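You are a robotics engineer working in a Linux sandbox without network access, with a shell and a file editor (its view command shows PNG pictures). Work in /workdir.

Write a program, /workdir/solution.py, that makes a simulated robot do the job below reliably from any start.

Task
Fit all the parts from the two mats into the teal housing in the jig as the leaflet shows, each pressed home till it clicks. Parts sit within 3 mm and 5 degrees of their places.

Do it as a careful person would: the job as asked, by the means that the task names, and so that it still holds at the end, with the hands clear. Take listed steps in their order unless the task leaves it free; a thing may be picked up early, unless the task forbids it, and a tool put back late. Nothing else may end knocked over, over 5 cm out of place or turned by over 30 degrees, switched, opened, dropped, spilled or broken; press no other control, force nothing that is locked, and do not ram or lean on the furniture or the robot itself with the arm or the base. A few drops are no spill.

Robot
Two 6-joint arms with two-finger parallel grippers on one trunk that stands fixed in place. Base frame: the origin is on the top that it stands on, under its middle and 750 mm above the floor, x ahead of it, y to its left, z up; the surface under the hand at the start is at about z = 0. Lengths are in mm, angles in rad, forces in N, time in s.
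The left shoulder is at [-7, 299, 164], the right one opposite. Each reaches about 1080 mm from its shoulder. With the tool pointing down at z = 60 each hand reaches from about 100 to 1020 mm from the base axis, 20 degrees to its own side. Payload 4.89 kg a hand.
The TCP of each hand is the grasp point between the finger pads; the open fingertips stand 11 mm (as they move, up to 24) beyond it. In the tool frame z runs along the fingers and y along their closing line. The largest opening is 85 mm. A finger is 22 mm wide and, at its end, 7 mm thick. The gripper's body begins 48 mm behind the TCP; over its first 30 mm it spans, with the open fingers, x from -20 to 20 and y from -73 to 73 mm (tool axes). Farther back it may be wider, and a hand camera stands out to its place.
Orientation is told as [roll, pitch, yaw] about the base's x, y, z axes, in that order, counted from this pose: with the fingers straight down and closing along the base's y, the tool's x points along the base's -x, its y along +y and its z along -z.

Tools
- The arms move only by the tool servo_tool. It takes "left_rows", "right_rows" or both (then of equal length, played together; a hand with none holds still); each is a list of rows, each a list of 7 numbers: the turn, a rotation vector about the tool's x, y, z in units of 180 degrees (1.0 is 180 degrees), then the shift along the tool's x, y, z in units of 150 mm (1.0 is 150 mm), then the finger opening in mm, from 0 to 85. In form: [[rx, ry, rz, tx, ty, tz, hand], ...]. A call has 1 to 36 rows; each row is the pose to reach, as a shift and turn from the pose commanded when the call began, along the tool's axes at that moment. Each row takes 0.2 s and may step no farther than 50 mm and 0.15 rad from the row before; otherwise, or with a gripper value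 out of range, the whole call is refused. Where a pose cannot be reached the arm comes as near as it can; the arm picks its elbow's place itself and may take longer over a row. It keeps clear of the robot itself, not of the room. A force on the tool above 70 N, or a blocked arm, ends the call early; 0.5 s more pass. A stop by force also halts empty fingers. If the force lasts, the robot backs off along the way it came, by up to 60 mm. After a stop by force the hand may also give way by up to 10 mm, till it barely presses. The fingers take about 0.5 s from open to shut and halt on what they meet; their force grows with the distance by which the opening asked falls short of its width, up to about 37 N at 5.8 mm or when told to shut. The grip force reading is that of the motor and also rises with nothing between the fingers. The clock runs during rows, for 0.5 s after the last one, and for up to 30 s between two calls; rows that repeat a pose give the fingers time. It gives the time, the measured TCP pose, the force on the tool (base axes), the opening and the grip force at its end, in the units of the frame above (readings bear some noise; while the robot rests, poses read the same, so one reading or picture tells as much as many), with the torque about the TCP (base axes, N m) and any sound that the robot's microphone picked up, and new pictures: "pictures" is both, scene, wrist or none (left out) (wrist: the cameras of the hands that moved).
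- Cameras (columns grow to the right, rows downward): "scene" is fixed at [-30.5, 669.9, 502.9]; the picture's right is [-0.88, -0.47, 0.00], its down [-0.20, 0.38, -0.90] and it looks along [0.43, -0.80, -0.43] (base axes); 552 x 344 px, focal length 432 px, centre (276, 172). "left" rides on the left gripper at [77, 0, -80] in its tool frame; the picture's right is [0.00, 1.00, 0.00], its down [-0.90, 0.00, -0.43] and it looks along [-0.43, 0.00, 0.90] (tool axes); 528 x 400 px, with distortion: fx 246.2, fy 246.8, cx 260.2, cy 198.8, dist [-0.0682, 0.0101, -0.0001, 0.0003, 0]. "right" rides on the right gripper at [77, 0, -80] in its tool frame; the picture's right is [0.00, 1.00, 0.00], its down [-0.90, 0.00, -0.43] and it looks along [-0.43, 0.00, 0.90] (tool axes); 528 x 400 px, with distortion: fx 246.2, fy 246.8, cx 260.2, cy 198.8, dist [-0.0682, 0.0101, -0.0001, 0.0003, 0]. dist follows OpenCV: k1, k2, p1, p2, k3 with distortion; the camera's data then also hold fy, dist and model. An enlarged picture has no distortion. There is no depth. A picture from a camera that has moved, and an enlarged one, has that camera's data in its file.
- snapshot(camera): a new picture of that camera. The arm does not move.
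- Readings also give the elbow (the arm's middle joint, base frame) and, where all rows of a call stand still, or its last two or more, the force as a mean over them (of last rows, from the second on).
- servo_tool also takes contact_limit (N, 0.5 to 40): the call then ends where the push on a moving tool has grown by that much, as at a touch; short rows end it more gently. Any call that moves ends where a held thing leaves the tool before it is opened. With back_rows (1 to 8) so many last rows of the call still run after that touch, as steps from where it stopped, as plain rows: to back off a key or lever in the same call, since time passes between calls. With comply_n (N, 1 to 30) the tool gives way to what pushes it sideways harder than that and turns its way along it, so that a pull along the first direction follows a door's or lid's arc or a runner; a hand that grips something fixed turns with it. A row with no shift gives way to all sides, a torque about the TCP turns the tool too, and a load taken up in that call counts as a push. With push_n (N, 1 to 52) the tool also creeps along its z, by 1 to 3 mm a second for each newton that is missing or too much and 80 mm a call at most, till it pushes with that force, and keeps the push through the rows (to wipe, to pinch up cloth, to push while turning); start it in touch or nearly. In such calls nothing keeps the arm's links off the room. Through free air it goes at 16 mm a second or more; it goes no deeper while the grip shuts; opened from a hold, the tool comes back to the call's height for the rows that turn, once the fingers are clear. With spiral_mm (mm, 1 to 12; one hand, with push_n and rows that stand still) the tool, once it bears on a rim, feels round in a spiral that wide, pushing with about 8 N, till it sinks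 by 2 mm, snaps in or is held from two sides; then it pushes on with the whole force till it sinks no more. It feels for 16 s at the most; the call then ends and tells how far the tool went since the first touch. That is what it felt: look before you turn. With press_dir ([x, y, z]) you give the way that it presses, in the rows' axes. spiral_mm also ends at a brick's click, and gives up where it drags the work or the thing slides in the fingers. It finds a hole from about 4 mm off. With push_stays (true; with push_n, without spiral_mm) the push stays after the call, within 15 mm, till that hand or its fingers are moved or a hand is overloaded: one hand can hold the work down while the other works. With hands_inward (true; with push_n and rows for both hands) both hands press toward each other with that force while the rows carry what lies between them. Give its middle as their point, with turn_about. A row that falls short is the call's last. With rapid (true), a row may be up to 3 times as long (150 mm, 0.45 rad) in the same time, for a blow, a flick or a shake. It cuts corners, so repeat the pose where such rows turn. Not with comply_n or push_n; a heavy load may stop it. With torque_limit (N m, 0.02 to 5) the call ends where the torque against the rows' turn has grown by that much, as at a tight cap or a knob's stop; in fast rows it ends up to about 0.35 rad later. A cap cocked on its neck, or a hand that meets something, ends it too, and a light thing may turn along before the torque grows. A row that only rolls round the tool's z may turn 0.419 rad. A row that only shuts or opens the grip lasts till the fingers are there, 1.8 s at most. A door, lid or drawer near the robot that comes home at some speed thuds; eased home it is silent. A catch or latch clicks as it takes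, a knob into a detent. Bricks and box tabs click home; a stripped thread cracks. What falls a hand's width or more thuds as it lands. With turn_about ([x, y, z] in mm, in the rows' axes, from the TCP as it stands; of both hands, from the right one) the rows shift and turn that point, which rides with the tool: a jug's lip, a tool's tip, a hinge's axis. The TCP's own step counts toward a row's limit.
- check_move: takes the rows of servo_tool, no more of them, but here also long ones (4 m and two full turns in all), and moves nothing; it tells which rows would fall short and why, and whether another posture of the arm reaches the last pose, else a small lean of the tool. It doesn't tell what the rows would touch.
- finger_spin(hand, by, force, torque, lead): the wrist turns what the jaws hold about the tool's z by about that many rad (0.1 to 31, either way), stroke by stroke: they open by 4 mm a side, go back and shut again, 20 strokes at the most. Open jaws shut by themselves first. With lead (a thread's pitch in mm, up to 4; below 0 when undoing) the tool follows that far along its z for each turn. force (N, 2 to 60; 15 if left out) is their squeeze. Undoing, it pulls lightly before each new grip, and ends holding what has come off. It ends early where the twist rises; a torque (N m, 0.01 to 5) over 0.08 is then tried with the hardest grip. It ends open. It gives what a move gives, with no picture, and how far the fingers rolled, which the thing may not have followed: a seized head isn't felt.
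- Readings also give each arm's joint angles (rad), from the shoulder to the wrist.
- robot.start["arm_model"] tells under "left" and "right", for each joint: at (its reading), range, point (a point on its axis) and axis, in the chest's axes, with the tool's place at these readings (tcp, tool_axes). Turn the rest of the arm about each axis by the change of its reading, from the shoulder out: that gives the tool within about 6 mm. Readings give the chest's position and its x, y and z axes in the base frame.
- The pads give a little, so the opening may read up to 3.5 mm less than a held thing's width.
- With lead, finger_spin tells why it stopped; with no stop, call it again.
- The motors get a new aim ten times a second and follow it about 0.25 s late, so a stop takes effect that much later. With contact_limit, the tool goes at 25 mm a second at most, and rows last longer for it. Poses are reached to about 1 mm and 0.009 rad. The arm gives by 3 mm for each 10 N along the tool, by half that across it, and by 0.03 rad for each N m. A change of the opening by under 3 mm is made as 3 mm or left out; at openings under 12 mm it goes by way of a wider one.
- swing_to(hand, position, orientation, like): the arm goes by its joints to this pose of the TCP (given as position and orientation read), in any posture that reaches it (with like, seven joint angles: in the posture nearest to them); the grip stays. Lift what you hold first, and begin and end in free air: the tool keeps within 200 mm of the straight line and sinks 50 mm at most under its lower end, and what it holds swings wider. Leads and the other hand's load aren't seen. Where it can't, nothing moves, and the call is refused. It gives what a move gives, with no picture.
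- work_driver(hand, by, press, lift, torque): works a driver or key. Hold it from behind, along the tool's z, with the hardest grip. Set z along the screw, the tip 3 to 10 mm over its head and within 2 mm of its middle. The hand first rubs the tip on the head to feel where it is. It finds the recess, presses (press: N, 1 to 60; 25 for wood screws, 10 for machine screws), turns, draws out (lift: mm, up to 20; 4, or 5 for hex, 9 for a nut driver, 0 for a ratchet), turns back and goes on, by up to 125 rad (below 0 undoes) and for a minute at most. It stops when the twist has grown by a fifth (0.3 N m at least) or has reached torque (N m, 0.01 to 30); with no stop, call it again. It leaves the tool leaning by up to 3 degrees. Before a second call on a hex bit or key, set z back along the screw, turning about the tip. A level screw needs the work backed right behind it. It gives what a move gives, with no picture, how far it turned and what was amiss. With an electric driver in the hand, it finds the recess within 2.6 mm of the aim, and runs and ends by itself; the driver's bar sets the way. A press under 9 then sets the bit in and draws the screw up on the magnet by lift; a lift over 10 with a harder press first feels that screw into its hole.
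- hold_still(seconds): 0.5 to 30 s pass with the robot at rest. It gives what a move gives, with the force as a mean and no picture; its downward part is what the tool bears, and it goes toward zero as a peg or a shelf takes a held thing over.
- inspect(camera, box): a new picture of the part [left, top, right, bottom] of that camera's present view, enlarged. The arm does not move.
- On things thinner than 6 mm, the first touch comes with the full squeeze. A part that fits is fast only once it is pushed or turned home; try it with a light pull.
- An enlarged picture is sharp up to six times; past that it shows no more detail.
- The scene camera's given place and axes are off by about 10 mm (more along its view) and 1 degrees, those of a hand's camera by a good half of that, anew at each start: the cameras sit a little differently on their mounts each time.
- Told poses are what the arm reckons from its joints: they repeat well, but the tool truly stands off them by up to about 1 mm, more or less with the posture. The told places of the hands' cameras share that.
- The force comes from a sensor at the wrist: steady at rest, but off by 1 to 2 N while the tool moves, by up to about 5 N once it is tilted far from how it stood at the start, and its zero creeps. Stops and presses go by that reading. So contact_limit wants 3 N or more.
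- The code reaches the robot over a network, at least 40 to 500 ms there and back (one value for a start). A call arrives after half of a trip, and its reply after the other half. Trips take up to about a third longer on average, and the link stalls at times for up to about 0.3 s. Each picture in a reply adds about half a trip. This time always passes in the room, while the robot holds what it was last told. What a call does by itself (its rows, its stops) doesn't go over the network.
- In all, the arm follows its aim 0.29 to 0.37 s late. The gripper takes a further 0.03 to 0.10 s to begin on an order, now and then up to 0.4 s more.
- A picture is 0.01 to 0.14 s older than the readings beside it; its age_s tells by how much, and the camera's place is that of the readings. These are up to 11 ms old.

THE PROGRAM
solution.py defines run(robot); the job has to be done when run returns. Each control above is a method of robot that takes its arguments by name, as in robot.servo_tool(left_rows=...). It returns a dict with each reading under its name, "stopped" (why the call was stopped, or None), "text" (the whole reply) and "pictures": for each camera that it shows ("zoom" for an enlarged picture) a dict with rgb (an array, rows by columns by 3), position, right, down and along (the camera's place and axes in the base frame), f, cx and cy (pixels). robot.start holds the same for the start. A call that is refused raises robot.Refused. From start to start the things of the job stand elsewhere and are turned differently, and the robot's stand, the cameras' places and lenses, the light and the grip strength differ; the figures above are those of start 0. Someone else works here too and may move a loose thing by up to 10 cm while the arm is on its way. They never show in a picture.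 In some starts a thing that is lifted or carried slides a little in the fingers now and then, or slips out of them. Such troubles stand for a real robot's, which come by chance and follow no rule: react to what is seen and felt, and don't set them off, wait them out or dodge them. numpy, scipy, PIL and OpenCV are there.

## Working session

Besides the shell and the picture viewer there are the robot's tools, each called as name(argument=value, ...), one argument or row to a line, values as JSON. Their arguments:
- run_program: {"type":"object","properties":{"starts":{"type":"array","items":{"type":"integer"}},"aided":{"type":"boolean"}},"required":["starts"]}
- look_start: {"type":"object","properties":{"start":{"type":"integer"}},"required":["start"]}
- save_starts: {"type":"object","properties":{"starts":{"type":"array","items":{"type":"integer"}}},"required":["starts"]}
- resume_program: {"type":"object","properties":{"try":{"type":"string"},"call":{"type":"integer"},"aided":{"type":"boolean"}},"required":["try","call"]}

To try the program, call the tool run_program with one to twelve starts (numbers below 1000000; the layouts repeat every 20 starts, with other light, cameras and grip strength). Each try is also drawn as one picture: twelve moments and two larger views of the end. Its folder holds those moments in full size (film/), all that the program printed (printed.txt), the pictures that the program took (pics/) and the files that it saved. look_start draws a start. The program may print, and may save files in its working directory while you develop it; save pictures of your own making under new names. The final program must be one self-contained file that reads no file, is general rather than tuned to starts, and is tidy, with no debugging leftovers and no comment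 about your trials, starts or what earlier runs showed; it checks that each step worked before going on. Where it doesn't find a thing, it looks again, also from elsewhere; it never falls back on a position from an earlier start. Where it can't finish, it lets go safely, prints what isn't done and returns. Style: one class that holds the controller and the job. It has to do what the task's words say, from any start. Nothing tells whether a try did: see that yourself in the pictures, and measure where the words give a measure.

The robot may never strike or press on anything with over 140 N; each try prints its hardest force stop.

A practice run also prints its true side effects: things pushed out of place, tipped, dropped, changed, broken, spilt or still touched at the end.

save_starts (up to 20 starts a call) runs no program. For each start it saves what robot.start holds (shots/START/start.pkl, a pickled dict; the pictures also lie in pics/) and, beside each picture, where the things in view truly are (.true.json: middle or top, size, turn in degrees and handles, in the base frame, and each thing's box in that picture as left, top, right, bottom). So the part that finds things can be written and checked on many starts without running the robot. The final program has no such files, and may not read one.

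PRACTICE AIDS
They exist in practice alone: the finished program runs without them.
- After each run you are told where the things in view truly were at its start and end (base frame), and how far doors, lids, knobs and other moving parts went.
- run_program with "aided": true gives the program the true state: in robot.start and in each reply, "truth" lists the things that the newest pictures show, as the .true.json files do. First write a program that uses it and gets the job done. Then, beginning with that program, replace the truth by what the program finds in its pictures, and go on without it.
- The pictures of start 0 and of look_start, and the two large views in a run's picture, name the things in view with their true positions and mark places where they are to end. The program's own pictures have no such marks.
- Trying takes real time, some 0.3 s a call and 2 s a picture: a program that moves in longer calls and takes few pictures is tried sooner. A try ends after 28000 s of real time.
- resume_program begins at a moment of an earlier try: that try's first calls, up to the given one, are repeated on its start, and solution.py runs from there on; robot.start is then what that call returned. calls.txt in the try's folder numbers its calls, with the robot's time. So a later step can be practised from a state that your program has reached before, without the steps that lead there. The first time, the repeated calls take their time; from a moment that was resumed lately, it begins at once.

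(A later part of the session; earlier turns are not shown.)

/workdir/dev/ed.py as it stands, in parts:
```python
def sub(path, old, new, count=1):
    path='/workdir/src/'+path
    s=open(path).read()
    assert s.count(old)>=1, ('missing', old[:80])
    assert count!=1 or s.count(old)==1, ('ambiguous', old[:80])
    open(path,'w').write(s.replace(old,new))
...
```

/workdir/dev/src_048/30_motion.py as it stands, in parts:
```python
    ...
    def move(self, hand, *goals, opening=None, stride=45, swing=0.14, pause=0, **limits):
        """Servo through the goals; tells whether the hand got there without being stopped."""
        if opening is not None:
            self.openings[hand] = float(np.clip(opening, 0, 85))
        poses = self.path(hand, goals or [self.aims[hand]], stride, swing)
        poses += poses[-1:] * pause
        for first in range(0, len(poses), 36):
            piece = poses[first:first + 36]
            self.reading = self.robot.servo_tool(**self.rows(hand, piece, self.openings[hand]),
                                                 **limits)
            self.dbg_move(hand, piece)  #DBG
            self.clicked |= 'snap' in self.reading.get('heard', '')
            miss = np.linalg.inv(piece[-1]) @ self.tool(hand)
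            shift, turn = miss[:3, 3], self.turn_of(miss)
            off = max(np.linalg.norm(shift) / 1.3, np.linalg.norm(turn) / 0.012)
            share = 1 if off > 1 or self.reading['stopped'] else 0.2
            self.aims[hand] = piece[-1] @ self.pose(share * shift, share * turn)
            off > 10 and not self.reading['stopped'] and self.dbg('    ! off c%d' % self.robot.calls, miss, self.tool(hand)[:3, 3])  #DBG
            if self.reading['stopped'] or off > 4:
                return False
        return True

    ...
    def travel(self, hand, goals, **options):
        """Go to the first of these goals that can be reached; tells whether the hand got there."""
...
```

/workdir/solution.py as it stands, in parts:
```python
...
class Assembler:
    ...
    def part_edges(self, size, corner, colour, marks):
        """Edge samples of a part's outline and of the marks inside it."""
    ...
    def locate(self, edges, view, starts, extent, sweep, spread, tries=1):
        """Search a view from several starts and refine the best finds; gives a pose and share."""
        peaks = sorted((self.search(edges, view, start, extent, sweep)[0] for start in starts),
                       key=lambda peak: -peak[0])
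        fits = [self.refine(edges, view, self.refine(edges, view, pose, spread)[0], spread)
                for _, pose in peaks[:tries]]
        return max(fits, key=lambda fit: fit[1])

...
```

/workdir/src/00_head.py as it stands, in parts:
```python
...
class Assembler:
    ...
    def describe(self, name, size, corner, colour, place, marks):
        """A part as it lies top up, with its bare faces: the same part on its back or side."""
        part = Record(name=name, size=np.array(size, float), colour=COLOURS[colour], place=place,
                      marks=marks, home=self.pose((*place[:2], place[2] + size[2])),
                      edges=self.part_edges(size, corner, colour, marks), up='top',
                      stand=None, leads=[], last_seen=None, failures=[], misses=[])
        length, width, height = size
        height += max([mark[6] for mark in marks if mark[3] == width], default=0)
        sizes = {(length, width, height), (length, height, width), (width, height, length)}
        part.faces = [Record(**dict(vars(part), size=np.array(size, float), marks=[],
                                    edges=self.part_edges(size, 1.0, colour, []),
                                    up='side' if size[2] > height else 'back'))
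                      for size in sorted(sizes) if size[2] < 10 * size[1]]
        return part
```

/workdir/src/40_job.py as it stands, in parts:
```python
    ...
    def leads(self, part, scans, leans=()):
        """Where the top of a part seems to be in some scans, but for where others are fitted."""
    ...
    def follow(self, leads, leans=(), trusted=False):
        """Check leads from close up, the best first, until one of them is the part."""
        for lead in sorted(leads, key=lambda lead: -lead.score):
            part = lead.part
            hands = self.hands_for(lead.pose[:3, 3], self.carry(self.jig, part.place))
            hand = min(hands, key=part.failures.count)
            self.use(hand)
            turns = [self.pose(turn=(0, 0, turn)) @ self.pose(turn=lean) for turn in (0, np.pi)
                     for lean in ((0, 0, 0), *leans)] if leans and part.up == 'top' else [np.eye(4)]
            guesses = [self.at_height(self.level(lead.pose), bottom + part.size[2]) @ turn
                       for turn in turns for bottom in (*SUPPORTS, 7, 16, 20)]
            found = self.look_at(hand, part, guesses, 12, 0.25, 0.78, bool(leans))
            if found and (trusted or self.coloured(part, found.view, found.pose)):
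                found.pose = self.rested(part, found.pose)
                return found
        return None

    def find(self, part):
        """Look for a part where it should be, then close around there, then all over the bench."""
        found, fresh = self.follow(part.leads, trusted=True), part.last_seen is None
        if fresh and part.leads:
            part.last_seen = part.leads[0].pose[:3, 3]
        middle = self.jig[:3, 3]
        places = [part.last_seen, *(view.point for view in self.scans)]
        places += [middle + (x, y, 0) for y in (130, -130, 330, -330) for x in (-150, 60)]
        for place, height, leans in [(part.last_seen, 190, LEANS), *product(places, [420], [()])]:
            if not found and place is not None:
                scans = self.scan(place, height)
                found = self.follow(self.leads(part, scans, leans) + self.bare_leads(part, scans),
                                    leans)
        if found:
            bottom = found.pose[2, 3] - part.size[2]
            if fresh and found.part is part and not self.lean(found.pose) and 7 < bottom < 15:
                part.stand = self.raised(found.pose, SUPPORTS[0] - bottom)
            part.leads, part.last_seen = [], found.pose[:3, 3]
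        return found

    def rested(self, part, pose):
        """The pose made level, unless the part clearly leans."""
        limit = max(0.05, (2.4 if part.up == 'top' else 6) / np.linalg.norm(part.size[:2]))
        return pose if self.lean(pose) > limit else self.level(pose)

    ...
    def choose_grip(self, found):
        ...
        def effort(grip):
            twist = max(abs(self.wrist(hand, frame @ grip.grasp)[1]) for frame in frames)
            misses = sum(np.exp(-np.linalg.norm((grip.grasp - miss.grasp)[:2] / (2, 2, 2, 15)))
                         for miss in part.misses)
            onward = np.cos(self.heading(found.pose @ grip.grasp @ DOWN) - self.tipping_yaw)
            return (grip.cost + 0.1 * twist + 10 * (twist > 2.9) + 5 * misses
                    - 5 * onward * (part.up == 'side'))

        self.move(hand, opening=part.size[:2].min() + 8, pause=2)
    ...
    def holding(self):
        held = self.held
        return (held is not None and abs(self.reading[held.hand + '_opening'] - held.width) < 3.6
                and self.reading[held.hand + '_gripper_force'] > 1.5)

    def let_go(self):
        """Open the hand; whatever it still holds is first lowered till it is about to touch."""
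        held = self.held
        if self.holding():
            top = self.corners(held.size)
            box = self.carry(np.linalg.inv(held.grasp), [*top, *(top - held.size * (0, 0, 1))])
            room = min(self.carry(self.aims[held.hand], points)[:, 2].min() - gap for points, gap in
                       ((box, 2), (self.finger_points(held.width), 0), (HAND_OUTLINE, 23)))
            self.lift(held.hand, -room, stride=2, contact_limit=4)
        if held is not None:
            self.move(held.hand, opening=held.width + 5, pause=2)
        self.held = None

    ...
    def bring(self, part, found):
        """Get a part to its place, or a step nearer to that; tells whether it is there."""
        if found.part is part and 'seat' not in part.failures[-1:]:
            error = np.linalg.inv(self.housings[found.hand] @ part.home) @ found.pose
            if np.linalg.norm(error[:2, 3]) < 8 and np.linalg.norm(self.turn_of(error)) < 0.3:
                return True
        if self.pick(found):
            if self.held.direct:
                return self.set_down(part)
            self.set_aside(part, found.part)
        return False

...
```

View /workdir/dev/a.png

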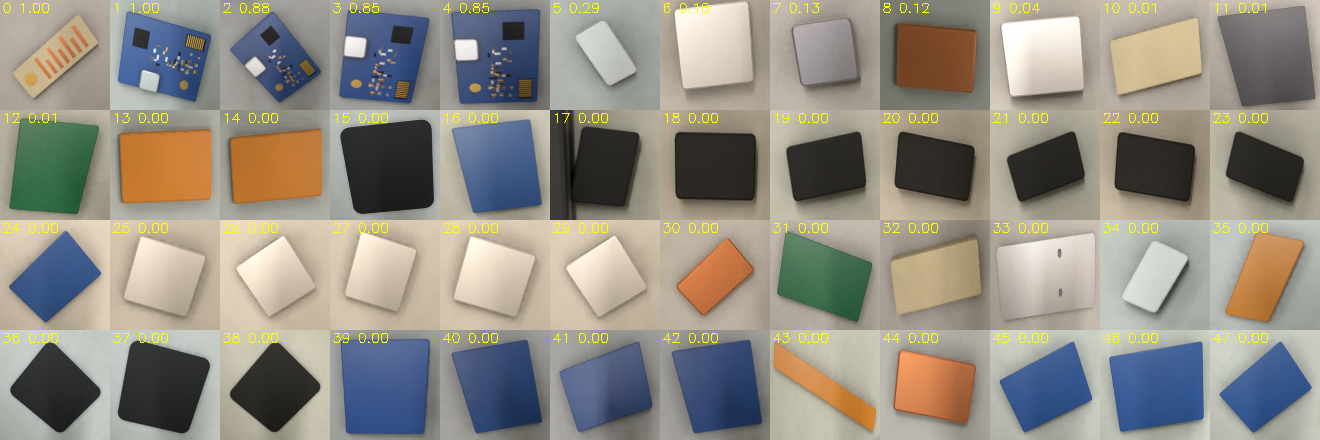

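```bash
cd /workdir; python3 dev/drops.py 049; grep -A200 '== earpiece' runs/049_start1/log.txt | grep -E 'grasp|aside|bite|grip|!|found' | head -50; echo; grep -A200 '== card reader' runs/049_start10/log.txt | grep -E 'grasp|aside|bite|grip|!|found' | head -50
```

```text
## uns/049_start0
## uns/049_start1
  earpiece  @277,-67c222 |P.58 L1#54 BACK A.62 z0.6 w18 b4.3 g17.9/27 AS31 |P.37 L1 BACK A.00 z0.9 w10 b5.7 g9.9/25 AS32 |P.35 L1 BACK A.00 z0.6 w10 b5.3 g9.9/26 AS32 |P.39 L1 BACK A.00 z1.1 w10 b5.5 g9.9/26 AS32 |P.36 L1 BACK A.00 z0.6 w10 b5.0 g9.9/27 AS32 |P.39 L1 BACK A.00 z0.9 w10 b5.6 g9.9/27 AS31 |P.36 L1 BACK A.00 z0.4 w10 b5.0 g9.9/26 AS31
## ns/049_start10
  card reader  @164,-57c363 |P.32 L.97#76 BACK A.00 z0.3 w16 b3.4 g15.9/18 AS32 |P.31 L1 BACK A.90 z-0.1 w17 b3.0 g16.7/17 AS32 |P.27 L.88 SIDE A.94 z-0.2 w16 b12.8 g16.7/23 AS32 |P.32 L.93 BACK A.90 z0.7 w16 b3.7 g15.9/17 AS32 |P.30 L.75 L.94 SIDE A.73 z-0.1 w16 b12.3 g15.9/17 AS32 |P.33 L.97 BACK A.93 z0.5 w16 b2.4 g15.9/17 AS32 |P.32 L.93 BACK A.90 z1.3 w17 b-38.2
## ns/049_start11
  mainboard  @162,143c123 |P.22 L1#37 BACK A.09 |P.22 |P.24 |P |P |P |P |P |P |P |P |P |P |P
## uns/049_start2
## uns/049_start3
## uns/049_start4
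## uns/049_start5
## uns/049_start6
  charging board  @152,189c121 |P.33 L.02#37 |P.35 L.95 BACK A.00 z1.2 w39 b5.9 g38.9/20 AS32 |P.67 L.93 BACK A.00 z0.4 w39 b4.3 g38.9/21 AS32 |P.32 L1 BACK A.77 z0.8 w39 b4.8 g39.2/20 AS32 |P.66 L.98 BACK A.98 z-0.1 w28 b3.9 g28.0/25 AS32 |P.31 L1 BACK A.00 z1.7 w39 b6.1 g39.2/21 AS32 |P.64 L.93 BACK A.00 z0.4 w39 b4.7 g38.9/21 AS32 |P.31 L1 BACK A.77 z0.4 w39 b4.6 g38.9/21 AS31
## uns/049_start7
## uns/049_start8
## uns/049_start9
  charging board  @155,-178c121 |P.36 L1#37 BACK A.98 z1.5 w28 b5.4 g28.1/11 AS32 |P.68 L1 BACK A.98 z0.3 w28 b4.0 g28.1/13 AS32 |P.34 L1 BACK A.98 z1.3 w28 b5.5 g28.1/12 LEFT AS75 |P.36 L1 BACK A.00 z1.2 w28 b5.7 g28.1/12 AS32 |P.30 L.88 SIDE |P.31 L.69 L.69 L.81 SIDE A.58 |P.31 L.73 L.73 L.73 L.85 SIDE A.42
  grasp [ 0.    8.61 19.41] deg[-26.9 -26.9 -87. ] 10.00
  bite 7.08 False 0.70
  grip 9.90 25.50 [0.1, 0.1, 0.9] c216
    ! c220 stopped in row 15 (left hand): the held thing left the tool; the commanded  {}
  aside [272.9 -45.9  64.2] -85.60 34.93 c221
  found back
  grasp [ 2.48  0.   22.04] deg[  0.  -17.2   0. ] 18.00
  bite 4.31 False -0.70
  grip 17.90 27.60 [-0.4, 1.1, -0.6] c244
  aside [127.   43.4  31.8] 81.84 65.96 c250
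  found back
  grasp [-0.   -8.61 19.41] deg[ 26.9 -26.9  87. ] 10.00
    ! c273 stopped in row 12 (left hand): the force on the tool changed by as much as  {}
  bite 5.68 True 0.80
  grip 9.90 25.20 [-0.1, 1.4, 3.9] c275
  aside [ 146.6 -136.4   32.1] -81.02 65.85 c281
  found back
  grasp [ 0.    8.61 19.41] deg[-26.9 -26.9 -87. ] 10.00
    ! c304 stopped in row 12 (right hand): the force on the tool changed by as much as {}
  bite 5.35 True 0.10
  grip 9.90 26.60 [-0.6, 0.5, 2.9] c306
  aside [127.2  43.5  32.2] 81.58 66.01 c312
  found back
  grasp [ 0.    8.61 19.41] deg[-26.9 -26.9 -87. ] 10.00
    ! c333 stopped in row 12 (left hand): the force on the tool changed by as much as  {}
  bite 5.55 True 1.30
  grip 9.90 26.20 [0.7, -0.7, 4.3] c335
  aside [ 147.3 -136.8   32.3] -81.06 65.81 c341
  found back
  grasp [ 0.    8.61 19.41] deg[-26.9 -26.9 -87. ] 10.00
    ! c364 stopped in row 12 (right hand): the force on the tool changed by as much as {}
  bite 5.01 True 0.10
  grip 9.90 27.10 [0.2, -0.4, 2.8] c366
  aside [127.2  43.1  32.4] 81.81 65.89 c372
  found back
  grasp [ 0.    8.61 19.41] deg[-26.9 -26.9 -87. ] 10.00
    ! c393 stopped in row 12 (left hand): the force on the tool changed by as much as  {}
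  bite 5.56 True 1.50
  grip 9.90 27.70 [0.2, -1.4, 1.1] c395
  aside [ 146.8 -136.7   31.7] -81.27 65.95 c401
  found back
  grasp [ 0.    8.61 19.41] deg[-26.9 -26.9 -87. ] 10.00
    ! c424 stopped in row 12 (right hand): the force on the tool changed by as much as {}
  bite 4.96 True 0.70
  grip 9.90 26.10 [0.0, -1.4, 3.8] c426
  aside [127.2  43.2  31.8] 41.70 65.84 c436

  grasp [ 0.   8.6 19.4] deg[-26.9 -26.9 -87. ] 16.00
  bite 6.35 False -0.30
  grip 15.90 17.40 [-0.6, 0.8, 0.0] c356
  aside [154.2 -92.1  31.8] 74.03 66.00 c362
  found back
  grasp [ 0.    3.65 22.78] deg[-26.9 -26.9 -87. ] 16.00
  bite 3.35 False 2.10
  grip 15.90 18.70 [-1.6, 0.0, 4.2] c384
  aside [154.3 -92.4  32. ] 33.72 65.89 c394
  found back
  grasp [-3.22  0.   21.27] deg[  0.  -25.8   0. ] 17.00
    ! c449 stopped in row 13 (right hand): the force on the tool changed by as much as {}
  bite 2.96 True 0.10
  grip 16.70 17.40 [-1.0, 1.0, -0.2] c451
  aside [154.3 -92.1  32.4] 74.03 66.01 c457
  found side
  grasp [ 0.   8.6 11.3] deg[-26.9 -26.9 -87. ] 16.00
  bite 12.80 False -0.50
  grip 16.70 23.10 [-0.7, 0.7, -0.4] c508
  aside [154.6 -91.9  32. ] 74.09 65.89 c514
  found back
  grasp [ 0.   8.6 19.4] deg[-26.9 -26.9 -87. ] 16.00
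    ! c531 stopped in row 24 (right hand): the force on the tool changed by as much as {}
  bite 3.73 True 0.10
  grip 15.90 17.70 [-0.8, 1.7, 3.2] c533
  aside [154.2 -92.   32.2] 74.31 65.89 c539
  found side
  grasp [ 0.   8.6 11.3] deg[-26.9 -26.9 -87. ] 16.00
  bite 12.34 False 0.20
  grip 15.90 17.10 [-0.9, 1.2, -0.2] c593
  aside [154.2 -92.5  32.5] 74.09 65.89 c599
  found back
  grasp [ 0.    2.   23.91] deg[-26.9 -26.9 -87. ] 16.00
  bite 2.42 False -0.20
  grip 15.90 17.40 [-1.1, -0.3, -0.2] c624
  aside [153.7 -92.4  32.9] 33.95 65.95 c634
  found back
  grasp [-11.89   0.    17.12] deg[  0.  -34.4   0. ] 17.00
    ! off c651 [-25.96   0.28 -38.99] deg[-0.1 -0.   0.1] [ 113.6 -106.1   67.2]
  bite -38.16 True -0.50
```

```bash
cd /workdir; ls runs/048_start62 | head; head -5 runs/048_start62/calls.txt; grep -ciE 'left the|slip' runs/048_start*/calls.txt; cat runs/048_start62/printed.txt | head -30; cut -c1-60 runs/048_start62/calls.txt | awk '{print $3}' | sort | uniq -c | sort -rn | head
```

```text
calls.txt
film
film.png
pics
printed.txt
solution.py
1 1.3 s servo_tool
2 9.2 s servo_tool
3 9.9 s check_move
4 12.8 s servo_tool
5 13.3 s inspect
runs/048_start60/calls.txt:0
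runs/048_start61/calls.txt:0
runs/048_start62/calls.txt:0
runs/048_start63/calls.txt:0
runs/048_start64/calls.txt:0
runs/048_start65/calls.txt:0
runs/048_start66/calls.txt:0
runs/048_start67/calls.txt:0
runs/048_start68/calls.txt:0
runs/048_start69/calls.txt:0
runs/048_start70/calls.txt:0
runs/048_start71/calls.txt:0
All parts clicked home.
    872 s
```

```bash
cd /workdir; python3 - <<'EOF'
exec(open('dev/ed.py').read())
sub('00_head.py', """                      stand=None, leads=[], last_seen=None, failures=[], misses=[])
""", """                      stand=None, leads=[], last_seen=None, failures=[], misses=[], tipped=[])
""")
sub('00_head.py', """        part.faces = [Record(**dict(vars(part), size=np.array(size, float), marks=[],
                                    edges=self.part_edges(size, 1.0, colour, []),
""", """        part.faces = [Record(**dict(vars(part), size=np.array(size, float), marks=[], whole=part,
                                    edges=self.part_edges(size, 1.0, colour, []), tipped=[],
""")
sub('40_job.py', """                found.pose = self.rested(part, found.pose)
                return found
        return None
""", """                if part.up == 'back':
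                    self.check_for_marks(found)
                found.pose = self.rested(found.part, found.pose)
                return found
        return None

    def check_for_marks(self, found):
        \"\"\"A part's back has the outline of its top, so make sure that the marks are missing.\"\"\"
        whole = found.part.whole
        starts = [found.pose @ self.pose((0, 0, whole.size[2] - found.part.size[2]), (0, 0, turn))
                  for turn in np.arange(4) * np.pi / 2]
        pose, share = self.locate(whole.edges, found.view, starts, 2, 0.03,
                                  (3, 3, 0.7, 0.02, 0.02, 0.1), 2)
        self.dbg('  marks', share)  #DBG
        if share > 0.82:
            found.part, found.pose = whole, pose
""")
sub('40_job.py', """                    - 5 * onward * (part.up == 'side'))
""", """                    + 5 * part.tipped.count(grip.width) - 5 * onward * (part.up == 'side'))
""")
sub('40_job.py', """        if self.holding():
            self.travel(hand, goals, stride=25)
        self.let_go()
""", """        if self.holding():
            self.travel(hand, goals, stride=25)
        if face.up != 'top':
            face.tipped.append(self.held.width)
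        self.let_go()
""")
sub('40_job.py', """                return True
        return False

    def prepare""", """                return True
            print(f'The {part.name} is not home yet; looking for it again.')
        return False

    def prepare""")
sub('40_job.py', """        if fresh and part.leads:
            part.last_seen = part.leads[0].pose[:3, 3]
""", """        if fresh and not found:
            print(f'The {part.name} is not where it was expected; searching for it.')
        if fresh and part.leads:
            part.last_seen = part.leads[0].pose[:3, 3]
""")
sub('30_motion.py', """            self.clicked |= 'snap' in self.reading.get('heard', '')
""", """            self.clicked |= 'snap' in self.reading.get('heard', '')
            if 'left the tool' in (self.reading['stopped'] or ''):
                print('A part slipped out of the fingers.')
""")
EOF
dev/build.sh final; awk 'length>100' solution.py; dev/build.sh dev/e7.py
```

```text
1338 solution.py
1481 solution.py
```

run_program(
  starts=[0,1,2,3,4,5,6,7,8,9,10,11],
)

```text
start 0: the program ran to its end; ended at 1411 s after 785 calls; force stops 0; side effects: none; picture: runs/050_start0/film.png
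truly, at the start (base frame, mm): main camera middle [362.0, 87.0, 15.0], turned -91.0 degrees; wide-angle camera middle [362.0, 141.0, 14.0], turned -91.0 degrees; earpiece speaker middle [363.0, 193.0, 14.0], turned -91.0 degrees; selfie camera middle [363.0, 241.0, 14.0], turned -91.0 degrees; headphone socket middle [285.0, 244.0, 14.0], turned -91.0 degrees; mainboard middle [388.0, -229.0, 13.0], turned -88.0 degrees; battery pack middle [274.0, 98.0, 14.0], turned -91.0 degrees; side key module middle [304.0, -264.0, 13.0], turned -88.0 degrees; aerial module middle [306.0, -312.0, 13.0], turned -88.0 degrees; buzzer motor middle [178.0, 145.0, 13.0], turned -91.0 degrees; loudspeaker middle [178.0, 89.0, 14.0], turned -91.0 degrees; charging board middle [198.0, -237.0, 14.0], turned -88.0 degrees; card reader middle [391.0, -296.0, 12.0], turned -88.0 degrees; shield can middle [393.0, -350.0, 12.0], turned -88.0 degrees; charging coil middle [285.0, 182.0, 12.0], turned -91.0 degrees; link board middle [292.0, -217.0, 12.0], turned -88.0 degrees
truly, at the end (base frame, mm): main camera middle [362.0, 87.0, 15.0], turned -91.0 degrees; wide-angle camera middle [362.0, 141.0, 14.0], turned -91.0 degrees; earpiece speaker middle [380.0, -69.0, 14.0], turned -90.0 degrees; selfie camera middle [363.0, 241.0, 14.0], turned -91.0 degrees; headphone socket middle [285.0, 244.0, 14.0], turned -91.0 degrees; mainboard middle [388.0, -229.0, 13.0], turned -88.0 degrees; battery pack middle [274.0, 98.0, 14.0], turned -91.0 degrees; side key module middle [304.0, -264.0, 13.0], turned -88.0 degrees; aerial module middle [306.0, -312.0, 13.0], turned -88.0 degrees; buzzer motor middle [178.0, 145.0, 13.0], turned -91.0 degrees; loudspeaker middle [239.0, -47.0,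 14.0], turned -90.0 degrees; charging board middle [245.0, -84.0, 14.0], turned -89.0 degrees; card reader middle [354.0, -69.0, 13.0], turned -90.0 degrees; shield can middle [393.0, -350.0, 12.0], turned -88.0 degrees; charging coil middle [285.0, 182.0, 12.0], turned -91.0 degrees; link board middle [292.0, -217.0, 12.0], turned -88.0 degrees

start 1: the program ran to its end; ended at 1283 s after 576 calls; force stops 0; side effects: none; picture: runs/050_start1/film.png
truly, at the start (base frame, mm): main camera middle [416.0, 91.0, 15.0], turned -92.0 degrees; wide-angle camera middle [418.0, 145.0, 14.0], turned -92.0 degrees; earpiece speaker middle [419.0, 197.0, 14.0], turned -92.0 degrees; selfie camera middle [421.0, 245.0, 14.0], turned -92.0 degrees; headphone socket middle [343.0, 249.0, 14.0], turned -92.0 degrees; mainboard middle [416.0, -244.0, 13.0], turned -89.0 degrees; battery pack middle [328.0, 104.0, 14.0], turned -92.0 degrees; side key module middle [331.0, -279.0, 13.0], turned -89.0 degrees; aerial module middle [332.0, -327.0, 13.0], turned -89.0 degrees; buzzer motor middle [234.0, 153.0, 13.0], turned -92.0 degrees; loudspeaker middle [232.0, 97.0, 14.0], turned -92.0 degrees; charging board middle [226.0, -249.0, 14.0], turned -89.0 degrees; card reader middle [418.0, -312.0, 12.0], turned -89.0 degrees; shield can middle [419.0, -366.0, 12.0], turned -89.0 degrees; charging coil middle [341.0, 188.0, 12.0], turned -92.0 degrees; link board middle [320.0, -231.0, 12.0], turned -89.0 degrees
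truly, at the end (base frame, mm): main camera middle [416.0, 91.0, 15.0], turned -92.0 degrees; wide-angle camera middle [418.0, 145.0, 14.0], turned -92.0 degrees; earpiece speaker middle [419.0, 197.0, 14.0], turned -92.0 degrees; selfie camera middle [84.0, 68.0, 3.0], turned 42.0 degrees; headphone socket middle [343.0, 249.0, 14.0], turned -92.0 degrees; mainboard middle [354.0, -81.0, 13.0], turned -90.0 degrees; battery pack middle [328.0, 104.0, 14.0], turned -92.0 degrees; buzzer motor middle [234.0, 153.0, 13.0], turned -92.0 degrees; loudspeaker middle [232.0, 97.0, 14.0], turned -92.0 degrees; charging board middle [226.0, -249.0, 14.0], turned -89.0 degrees; charging coil middle [341.0, 188.0, 12.0], turned -92.0 degrees; link board middle [320.0, -231.0, 12.0], turned -89.0 degrees; long cover plate middle [236.0, 231.0, 12.0], turned -92.0 degrees; parts mat middle [326.0, 166.0, 6.0], turned -92.0 degrees; teal housing middle [308.0, -70.0, 15.0], turned -90.0 degrees; scuffed housing middle [473.0, -70.0, 5.0], turned 3.0 degrees
A part slipped out of the fingers.

start 2: the program ran to its end; ended at 618 s after 367 calls; force stops 0; side effects: none; picture: runs/050_start2/film.png
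truly, at the start (base frame, mm): main camera middle [414.0, 160.0, 15.0], turned -80.0 degrees; wide-angle camera middle [405.0, 213.0, 14.0], turned -80.0 degrees; earpiece speaker middle [396.0, 265.0, 14.0], turned -80.0 degrees; selfie camera middle [388.0, 312.0, 14.0], turned -80.0 degrees; mainboard middle [351.0, -163.0, 13.0], turned -82.0 degrees; battery pack middle [325.0, 155.0, 14.0], turned -80.0 degrees; side key module middle [270.0, -206.0, 13.0], turned -82.0 degrees; aerial module middle [276.0, -254.0, 13.0], turned -82.0 degrees; buzzer motor middle [223.0, 185.0, 13.0], turned -80.0 degrees; loudspeaker middle [232.0, 130.0, 14.0], turned -80.0 degrees; card reader middle [360.0, -231.0, 12.0], turned -82.0 degrees; shield can middle [367.0, -284.0, 12.0], turned -82.0 degrees; charging coil middle [321.0, 240.0, 12.0], turned -80.0 degrees; link board middle [254.0, -160.0, 12.0], turned -82.0 degrees; long cover plate middle [210.0, 262.0, 12.0], turned -80.0 degrees; leaflet middle [614.0, -20.0, 133.0], turned -90.0 degrees
truly, at the end (base frame, mm): main camera middle [375.0, 4.0, 15.0], turned -92.0 degrees; wide-angle camera middle [405.0, 213.0, 14.0], turned -80.0 degrees; earpiece speaker middle [396.0, 265.0, 14.0], turned -80.0 degrees; selfie camera middle [388.0, 312.0, 14.0], turned -80.0 degrees; headphone socket middle [311.0, 301.0, 14.0], turned -80.0 degrees; mainboard middle [351.0, -163.0, 13.0], turned -82.0 degrees; battery pack middle [325.0, 155.0, 14.0], turned -80.0 degrees; side key module middle [270.0, -206.0, 13.0], turned -82.0 degrees; aerial module middle [276.0, -254.0, 13.0], turned -82.0 degrees; loudspeaker middle [232.0, 130.0, 14.0], turned -80.0 degrees; charging board middle [163.0, -188.0, 14.0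], turned -82.0 degrees; card reader middle [360.0, -231.0, 12.0], turned -82.0 degrees; shield can middle [114.0, 126.0, 6.0], turned -12.0 degrees; charging coil middle [321.0, 240.0, 12.0], turned -80.0 degrees; link board middle [254.0, -160.0, 12.0], turned -82.0 degrees; short cover plate middle [180.0, -269.0, 12.0], turned -82.0 degrees

start 3: the program ran to its end; ended at 694 s after 431 calls; force stops 0; side effects: none; picture: runs/050_start3/film.png
truly, at the start (base frame, mm): main camera middle [390.0, 18.0, 15.0], turned -95.0 degrees; wide-angle camera middle [395.0, 71.0, 14.0], turned -95.0 degrees; earpiece speaker middle [400.0, 123.0, 14.0], turned -95.0 degrees; selfie camera middle [404.0, 171.0, 14.0], turned -95.0 degrees; headphone socket middle [327.0, 180.0, 14.0], turned -95.0 degrees; mainboard middle [386.0, -297.0, 13.0], turned -100.0 degrees; battery pack middle [303.0, 36.0, 14.0], turned -95.0 degrees; side key module middle [296.0, -313.0, 13.0], turned -100.0 degrees; aerial module middle [287.0, -361.0, 13.0], turned -100.0 degrees; buzzer motor middle [212.0, 90.0, 13.0], turned -95.0 degrees; loudspeaker middle [207.0, 35.0, 14.0], turned -95.0 degrees; charging board middle [199.0, -264.0, 14.0], turned -100.0 degrees; card reader middle [374.0, -364.0, 12.0], turned -100.0 degrees; shield can middle [365.0, -417.0, 12.0], turned -100.0 degrees; charging coil middle [321.0, 118.0, 12.0], turned -95.0 degrees; link board middle [295.0, -264.0, 12.0], turned -100.0 degrees
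truly, at the end (base frame, mm): main camera middle [375.0, -96.0, 15.0], turned -90.0 degrees; wide-angle camera middle [395.0, 71.0, 14.0], turned -95.0 degrees; earpiece speaker middle [400.0, 123.0, 14.0], turned -95.0 degrees; selfie camera middle [404.0, 171.0, 14.0], turned -95.0 degrees; headphone socket middle [327.0, 180.0, 14.0], turned -95.0 degrees; mainboard middle [386.0, -297.0, 13.0], turned -100.0 degrees; battery pack middle [303.0, 36.0, 14.0], turned -95.0 degrees; side key module middle [296.0, -313.0, 13.0], turned -100.0 degrees; aerial module middle [287.0, -361.0, 13.0], turned -100.0 degrees; buzzer motor middle [255.0, -95.0, 14.0], turned -90.0 degrees; loudspeaker middle [207.0, 35.0, 14.0], turned -95.0 degrees; charging board middle [199.0, -264.0, 14.0], turned -100.0 degrees; card reader middle [374.0, -364.0, 12.0], turned -100.0 degrees; shield can middle [354.0, -136.0, 13.0], turned -92.0 degrees; charging coil middle [321.0, 118.0, 12.0], turned -95.0 degrees; link board middle [301.0, -148.0, 18.0], turned -90.0 degrees

start 4: the program ran to its end; ended at 1128 s after 567 calls; force stops 0; side effects: none; picture: runs/050_start4/film.png
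truly, at the start (base frame, mm): main camera middle [395.0, 87.0, 15.0], turned -86.0 degrees; wide-angle camera middle [392.0, 141.0, 14.0], turned -86.0 degrees; earpiece speaker middle [389.0, 193.0, 14.0], turned -86.0 degrees; selfie camera middle [386.0, 241.0, 14.0], turned -86.0 degrees; headphone socket middle [308.0, 238.0, 14.0], turned -86.0 degrees; mainboard middle [402.0, -221.0, 13.0], turned -91.0 degrees; battery pack middle [307.0, 91.0, 14.0], turned -86.0 degrees; side key module middle [315.0, -251.0, 13.0], turned -91.0 degrees; aerial module middle [314.0, -299.0, 13.0], turned -91.0 degrees; buzzer motor middle [208.0, 131.0, 13.0], turned -86.0 degrees; loudspeaker middle [211.0, 76.0, 14.0], turned -86.0 degrees; charging board middle [212.0, -216.0, 14.0], turned -91.0 degrees; card reader middle [400.0, -289.0, 12.0], turned -91.0 degrees; shield can middle [399.0, -343.0, 12.0], turned -91.0 degrees; charging coil middle [311.0, 176.0, 12.0], turned -86.0 degrees; link board middle [307.0, -203.0, 12.0], turned -91.0 degrees
truly, at the end (base frame, mm): main camera middle [375.0, -46.0, 15.0], turned -90.0 degrees; wide-angle camera middle [392.0, 141.0, 14.0], turned -86.0 degrees; earpiece speaker middle [389.0, 193.0, 14.0], turned -86.0 degrees; selfie camera middle [386.0, 241.0, 14.0], turned -86.0 degrees; mainboard middle [402.0, -221.0, 13.0], turned -91.0 degrees; battery pack middle [307.0, 91.0, 14.0], turned -86.0 degrees; loudspeaker middle [211.0, 76.0, 14.0], turned -86.0 degrees; charging board middle [212.0, -216.0, 14.0], turned -91.0 degrees; card reader middle [400.0, -289.0, 12.0], turned -91.0 degrees; shield can middle [131.0, -49.0, 1.0], turned 127.0 degrees; link board middle [307.0, -203.0, 12.0], turned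 -91.0 degrees; short cover plate middle [216.0, -298.0, 12.0], turned -91.0 degrees; long cover plate middle [203.0, 209.0, 12.0], turned -86.0 degrees; teal housing middle [308.0, -70.0, 15.0], turned -90.0 degrees; parts mat middle [299.0, 153.0, 6.0], turned -86.0 degrees; parts mat middle [308.0, -283.0, 6.0], turned -91.0 degrees

start 5: the program ran to its end; ended at 1376 s after 685 calls; force stops 0; side effects: none; picture: runs/050_start5/film.png
truly, at the start (base frame, mm): mainboard middle [420.0, -237.0, 13.0], turned -85.0 degrees; battery pack middle [270.0, 107.0, 14.0], turned -61.0 degrees; side key module middle [338.0, -277.0, 13.0], turned -85.0 degrees; aerial module middle [342.0, -325.0, 13.0], turned -85.0 degrees; loudspeaker middle [190.0, 52.0, 14.0], turned -61.0 degrees; charging board middle [231.0, -254.0, 14.0], turned -85.0 degrees; card reader middle [427.0, -305.0, 12.0], turned -85.0 degrees; shield can middle [431.0, -359.0, 12.0], turned -85.0 degrees; charging coil middle [237.0, 185.0, 12.0], turned -61.0 degrees; link board middle [323.0, -230.0, 12.0], turned -85.0 degrees; short cover plate middle [244.0, -335.0, 12.0], turned -85.0 degrees; long cover plate middle [125.0, 169.0, 12.0], turned -61.0 degrees; leaflet middle [614.0, -70.0, 133.0], turned -90.0 degrees; scuffed housing middle [473.0, -70.0, 5.0], turned 3.0 degrees; parts mat middle [335.0, -309.0, 6.0], turned -85.0 degrees; parts mat middle [328.0, -680.0, 6.0], turned -90.0 degrees
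truly, at the end (base frame, mm): mainboard middle [420.0, -237.0, 13.0], turned -85.0 degrees; battery pack middle [270.0, 107.0, 14.0], turned -61.0 degrees; side key module middle [338.0, -277.0, 13.0], turned -85.0 degrees; aerial module middle [342.0, -325.0, 13.0], turned -85.0 degrees; loudspeaker middle [239.0, -47.0, 14.0], turned -89.0 degrees; charging board middle [245.0, -84.0, 14.0], turned -90.0 degrees; card reader middle [145.0, -97.0, 8.0], turned -15.0 degrees; shield can middle [431.0, -359.0, 12.0], turned -85.0 degrees; link board middle [323.0, -230.0, 12.0], turned -85.0 degrees; short cover plate middle [244.0, -335.0, 12.0], turned -85.0 degrees; long cover plate middle [125.0, 169.0, 12.0], turned -61.0 degrees; teal housing middle [308.0, -70.0, 15.0], turned -90.0 degrees; parts mat middle [236.0, 159.0, 6.0], turned -61.0 degrees; scuffed housing middle [473.0, -70.0, 5.0], turned 3.0 degrees; parts mat middle [335.0, -309.0, 6.0], turned -85.0 degrees; leaflet middle [614.0, -70.0, 133.0], turned -90.0 degrees

start 6: the program ran to its end; ended at 960 s after 592 calls; force stops 0; side effects: none; picture: runs/050_start6/film.png
truly, at the start (base frame, mm): main camera middle [422.0, 193.0, 15.0], turned -95.0 degrees; wide-angle camera middle [427.0, 246.0, 14.0], turned -95.0 degrees; earpiece speaker middle [431.0, 298.0, 14.0], turned -95.0 degrees; selfie camera middle [434.0, 346.0, 14.0], turned -95.0 degrees; headphone socket middle [357.0, 354.0, 14.0], turned -95.0 degrees; mainboard middle [359.0, -129.0, 13.0], turned -106.0 degrees; battery pack middle [335.0, 209.0, 14.0], turned -95.0 degrees; side key module middle [267.0, -136.0, 13.0], turned -106.0 degrees; aerial module middle [254.0, -182.0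, 13.0], turned -106.0 degrees; buzzer motor middle [243.0, 263.0, 13.0], turned -95.0 degrees; loudspeaker middle [239.0, 207.0, 14.0], turned -95.0 degrees; charging board middle [176.0, -76.0, 14.0], turned -106.0 degrees; charging coil middle [352.0, 292.0, 12.0], turned -95.0 degrees; link board middle [271.0, -87.0, 12.0], turned -106.0 degrees; long cover plate middle [249.0, 341.0, 12.0], turned -95.0 degrees; leaflet middle [614.0, 30.0, 133.0], turned -90.0 degrees
truly, at the end (base frame, mm): main camera middle [422.0, 193.0, 15.0], turned -95.0 degrees; wide-angle camera middle [427.0, 246.0, 14.0], turned -95.0 degrees; earpiece speaker middle [431.0, 298.0, 14.0], turned -95.0 degrees; selfie camera middle [380.0, 13.0, 14.0], turned -90.0 degrees; headphone socket middle [357.0, 354.0, 14.0], turned -95.0 degrees; mainboard middle [354.0, 19.0, 13.0], turned -90.0 degrees; battery pack middle [301.0, 38.0, 14.0], turned -90.0 degrees; aerial module middle [281.0, 2.0, 13.0], turned -90.0 degrees; buzzer motor middle [243.0, 263.0, 13.0], turned -95.0 degrees; loudspeaker middle [239.0, 207.0, 14.0], turned -95.0 degrees; charging board middle [176.0, -76.0, 14.0], turned -106.0 degrees; charging coil middle [352.0, 292.0, 12.0], turned -95.0 degrees; link board middle [271.0, -87.0, 12.0], turned -106.0 degrees; short cover plate middle [159.0, -157.0, 12.0], turned -106.0 degrees; long cover plate middle [239.0, 30.0, 19.0], turned -90.0 degrees; teal housing middle [308.0, 30.0, 15.0], turned -90.0 degrees

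start 7: the program ran to its end; ended at 1004 s after 538 calls; force stops 0; side effects: none; picture: runs/050_start7/film.png
truly, at the start (base frame, mm): main camera middle [397.0, 161.0, 15.0], turned -93.0 degrees; wide-angle camera middle [401.0, 215.0, 14.0], turned -93.0 degrees; earpiece speaker middle [404.0, 267.0, 14.0], turned -93.0 degrees; selfie camera middle [407.0, 315.0, 14.0], turned -93.0 degrees; headphone socket middle [329.0, 322.0, 14.0], turned -93.0 degrees; mainboard middle [347.0, -153.0, 13.0], turned -99.0 degrees; battery pack middle [310.0, 177.0, 14.0], turned -93.0 degrees; side key module middle [257.0, -172.0, 13.0], turned -99.0 degrees; aerial module middle [250.0, -219.0, 13.0], turned -99.0 degrees; buzzer motor middle [217.0, 228.0, 13.0], turned -93.0 degrees; loudspeaker middle [214.0, 173.0, 14.0], turned -93.0 degrees; charging board middle [159.0, -125.0, 14.0], turned -99.0 degrees; card reader middle [337.0, -220.0, 12.0], turned -99.0 degrees; shield can middle [329.0, -274.0, 12.0], turned -99.0 degrees; charging coil middle [325.0, 260.0, 12.0], turned -93.0 degrees; link board middle [254.0, -123.0, 12.0], turned -99.0 degrees
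truly, at the end (base frame, mm): main camera middle [375.0, 54.0, 15.0], turned -90.0 degrees; wide-angle camera middle [401.0, 215.0, 14.0], turned -93.0 degrees; earpiece speaker middle [404.0, 267.0, 14.0], turned -93.0 degrees; selfie camera middle [407.0, 315.0, 14.0], turned -93.0 degrees; headphone socket middle [329.0, 322.0, 14.0], turned -93.0 degrees; mainboard middle [347.0, -153.0, 13.0], turned -99.0 degrees; battery pack middle [310.0, 177.0, 14.0], turned -93.0 degrees; buzzer motor middle [105.0, 17.0, 2.0], turned 6.0 degrees; loudspeaker middle [214.0, 173.0, 14.0], turned -93.0 degrees; charging board middle [159.0, -125.0, 14.0], turned -99.0 degrees; charging coil middle [325.0, 260.0, 12.0], turned -93.0 degrees; link board middle [254.0, -123.0, 12.0], turned -99.0 degrees; short cover plate middle [153.0, -207.0, 12.0], turned -99.0 degrees; long cover plate middle [222.0, 306.0, 12.0], turned -93.0 degrees; teal housing middle [308.0, 30.0, 15.0], turned -90.0 degrees; parts mat middle [247.0, -203.0, 6.0], turned -99.0 degrees

start 8: the program ran to its end; ended at 1098 s after 585 calls; force stops 0; side effects: none; picture: runs/050_start8/film.png
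truly, at the start (base frame, mm): main camera middle [375.0, 175.0, 15.0], turned -96.0 degrees; wide-angle camera middle [381.0, 229.0, 14.0], turned -96.0 degrees; earpiece speaker middle [387.0, 280.0, 14.0], turned -96.0 degrees; selfie camera middle [392.0, 328.0, 14.0], turned -96.0 degrees; headphone socket middle [315.0, 339.0, 14.0], turned -96.0 degrees; mainboard middle [453.0, -142.0, 13.0], turned -87.0 degrees; battery pack middle [289.0, 195.0, 14.0], turned -96.0 degrees; side key module middle [369.0, -179.0, 13.0], turned -87.0 degrees; aerial module middle [372.0, -227.0, 13.0], turned -87.0 degrees; buzzer motor middle [198.0, 251.0, 13.0], turned -96.0 degrees; loudspeaker middle [192.0, 196.0, 14.0], turned -96.0 degrees; charging board middle [263.0, -153.0, 14.0], turned -87.0 degrees; card reader middle [457.0, -210.0, 12.0], turned -87.0 degrees; shield can middle [460.0, -264.0, 12.0], turned -87.0 degrees; charging coil middle [308.0, 277.0, 12.0], turned -96.0 degrees; link board middle [356.0, -132.0, 12.0], turned -87.0 degrees
truly, at the end (base frame, mm): main camera middle [375.0, 175.0, 15.0], turned -96.0 degrees; wide-angle camera middle [381.0, 229.0, 14.0], turned -96.0 degrees; selfie camera middle [392.0, 328.0, 14.0], turned -96.0 degrees; headphone socket middle [315.0, 339.0, 14.0], turned -96.0 degrees; mainboard middle [453.0, -142.0, 13.0], turned -87.0 degrees; battery pack middle [289.0, 195.0, 14.0], turned -96.0 degrees; side key module middle [369.0, -179.0, 13.0], turned -87.0 degrees; aerial module middle [372.0, -227.0, 13.0], turned -87.0 degrees; loudspeaker middle [239.0, 53.0, 14.0], turned -88.0 degrees; charging board middle [245.0, 16.0, 14.0], turned -90.0 degrees; card reader middle [143.0, 72.0, 1.0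], turned -99.0 degrees; shield can middle [460.0, -264.0, 12.0], turned -87.0 degrees; charging coil middle [308.0, 277.0, 12.0], turned -96.0 degrees; link board middle [356.0, -132.0, 12.0], turned -87.0 degrees; short cover plate middle [274.0, -235.0, 12.0], turned -87.0 degrees; teal housing middle [308.0, 30.0, 15.0], turned -90.0 degrees
A part slipped out of the fingers.

start 9: the program ran to its end; ended at 1340 s after 671 calls; force stops 0; side effects: none; picture: runs/050_start9/film.png
truly, at the start (base frame, mm): main camera middle [436.0, 135.0, 15.0], turned -75.0 degrees; wide-angle camera middle [422.0, 187.0, 14.0], turned -75.0 degrees; earpiece speaker middle [409.0, 237.0, 14.0], turned -75.0 degrees; selfie camera middle [396.0, 284.0, 14.0], turned -75.0 degrees; mainboard middle [407.0, -230.0, 13.0], turned -80.0 degrees; battery pack middle [349.0, 121.0, 14.0], turned -75.0 degrees; side key module middle [328.0, -277.0, 13.0], turned -80.0 degrees; aerial module middle [337.0, -324.0, 13.0], turned -80.0 degrees; loudspeaker middle [259.0, 87.0, 14.0], turned -75.0 degrees; charging board middle [220.0, -264.0, 14.0], turned -80.0 degrees; card reader middle [419.0, -297.0, 12.0], turned -80.0 degrees; shield can middle [429.0, -350.0, 12.0], turned -80.0 degrees; charging coil middle [336.0, 205.0, 12.0], turned -75.0 degrees; link board middle [309.0, -232.0, 12.0], turned -80.0 degrees; short cover plate middle [240.0, -344.0, 12.0], turned -80.0 degrees; leaflet middle [614.0, -70.0, 133.0], turned -90.0 degrees
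truly, at the end (base frame, mm): main camera middle [436.0, 135.0, 15.0], turned -75.0 degrees; wide-angle camera middle [354.0, -46.0, 15.0], turned -90.0 degrees; earpiece speaker middle [409.0, 237.0, 14.0], turned -75.0 degrees; selfie camera middle [396.0, 284.0, 14.0], turned -75.0 degrees; mainboard middle [407.0, -230.0, 13.0], turned -80.0 degrees; battery pack middle [349.0, 121.0, 14.0], turned -75.0 degrees; aerial module middle [337.0, -324.0, 13.0], turned -80.0 degrees; charging board middle [220.0, -264.0, 14.0], turned -80.0 degrees; card reader middle [419.0, -297.0, 12.0], turned -80.0 degrees; shield can middle [429.0, -350.0, 12.0], turned -80.0 degrees; charging coil middle [302.0, -61.0, 12.0], turned -90.0 degrees; link board middle [309.0, -232.0, 12.0], turned -80.0 degrees; short cover plate middle [240.0, -344.0, 12.0], turned -80.0 degrees; teal housing middle [308.0, -70.0, 15.0], turned -90.0 degrees; scuffed housing middle [473.0, -70.0, 5.0], turned 3.0 degrees; parts mat middle [329.0, 180.0, 6.0], turned -75.0 degrees

start 10: the program ran to its end; ended at 1142 s after 817 calls; force stops 0; side effects: none; picture: runs/050_start10/film.png
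truly, at the start (base frame, mm): main camera middle [360.0, 50.0, 15.0], turned -78.0 degrees; mainboard middle [387.0, -283.0, 13.0], turned -74.0 degrees; battery pack middle [272.0, 41.0, 14.0], turned -78.0 degrees; side key module middle [313.0, -338.0, 13.0], turned -74.0 degrees; aerial module middle [327.0, -384.0, 13.0], turned -74.0 degrees; loudspeaker middle [180.0, 11.0, 14.0], turned -78.0 degrees; charging board middle [205.0, -336.0, 14.0], turned -74.0 degrees; card reader middle [406.0, -348.0, 12.0], turned -74.0 degrees; shield can middle [421.0, -400.0, 12.0], turned -74.0 degrees; charging coil middle [264.0, 125.0, 12.0], turned -78.0 degrees; link board middle [290.0, -294.0, 12.0], turned -74.0 degrees; short cover plate middle [233.0, -413.0, 12.0], turned -74.0 degrees; long cover plate middle [152.0, 142.0, 12.0], turned -78.0 degrees; leaflet middle [614.0, -120.0, 133.0], turned -90.0 degrees; scuffed housing middle [473.0, -120.0, 5.0], turned 3.0 degrees; teal housing middle [308.0, -120.0, 15.0], turned -90.0 degrees
truly, at the end (base frame, mm): main camera middle [360.0, 50.0, 15.0], turned -78.0 degrees; selfie camera middle [380.0, -137.0, 14.0], turned -89.0 degrees; mainboard middle [354.0, -131.0, 13.0], turned -90.0 degrees; battery pack middle [301.0, -112.0, 14.0], turned -90.0 degrees; side key module middle [313.0, -338.0, 13.0], turned -74.0 degrees; aerial module middle [281.0, -148.0, 13.0], turned -90.0 degrees; loudspeaker middle [180.0, 11.0, 14.0], turned -78.0 degrees; charging board middle [205.0, -336.0, 14.0], turned -74.0 degrees; card reader middle [406.0, -348.0, 12.0], turned -74.0 degrees; shield can middle [421.0, -400.0, 12.0], turned -74.0 degrees; charging coil middle [264.0, 125.0, 12.0], turned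 -78.0 degrees; link board middle [290.0, -294.0, 12.0], turned -74.0 degrees; long cover plate middle [148.0, -112.0, 10.0], turned -17.0 degrees; teal housing middle [308.0, -120.0, 15.0], turned -90.0 degrees; scuffed housing middle [473.0, -120.0, 5.0], turned 3.0 degrees; parts mat middle [317.0, -370.0, 6.0], turned -74.0 degrees

start 11: the program ran to its end; ended at 1037 s after 562 calls; force stops 0; side effects: none; picture: runs/050_start11/film.png
truly, at the start (base frame, mm): mainboard middle [344.0, -153.0, 13.0], turned -99.0 degrees; battery pack middle [318.0, 216.0, 14.0], turned -91.0 degrees; charging board middle [157.0, -124.0, 14.0], turned -99.0 degrees; charging coil middle [329.0, 300.0, 12.0], turned -91.0 degrees; link board middle [252.0, -123.0, 12.0], turned -99.0 degrees; short cover plate middle [150.0, -206.0, 12.0], turned -99.0 degrees; long cover plate middle [224.0, 342.0, 12.0], turned -91.0 degrees; leaflet middle [614.0, 30.0, 133.0], turned -90.0 degrees; scuffed housing middle [473.0, 30.0, 5.0], turned 3.0 degrees; parts mat middle [315.0, 279.0, 6.0], turned -91.0 degrees; teal housing middle [308.0, 30.0, 15.0], turned -90.0 degrees
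truly, at the end (base frame, mm): wide-angle camera middle [354.0, 54.0, 15.0], turned -90.0 degrees; headphone socket middle [378.0, 1.0, 14.0], turned -89.0 degrees; mainboard middle [344.0, -153.0, 13.0], turned -99.0 degrees; battery pack middle [318.0, 216.0, 14.0], turned -91.0 degrees; side key module middle [319.0, 2.0, 13.0], turned -89.0 degrees; aerial module middle [247.0, -219.0, 13.0], turned -99.0 degrees; charging board middle [157.0, -124.0, 14.0], turned -99.0 degrees; card reader middle [334.0, -220.0, 12.0], turned -99.0 degrees; shield can middle [325.0, -274.0, 12.0], turned -99.0 degrees; charging coil middle [303.0, 38.0, 12.0], turned -90.0 degrees; link board middle [252.0, -123.0, 12.0], turned -99.0 degrees; short cover plate middle [150.0, -206.0, 12.0], turned -99.0 degrees; long cover plate middle [224.0, 342.0, 12.0], turned -91.0 degrees; teal housing middle [308.0, 30.0, 15.0], turned -90.0 degrees; scuffed housing middle [475.0, 31.0, 5.0], turned 0.0 degrees; parts mat middle [315.0, 279.0, 6.0], turned -91.0 degrees
```

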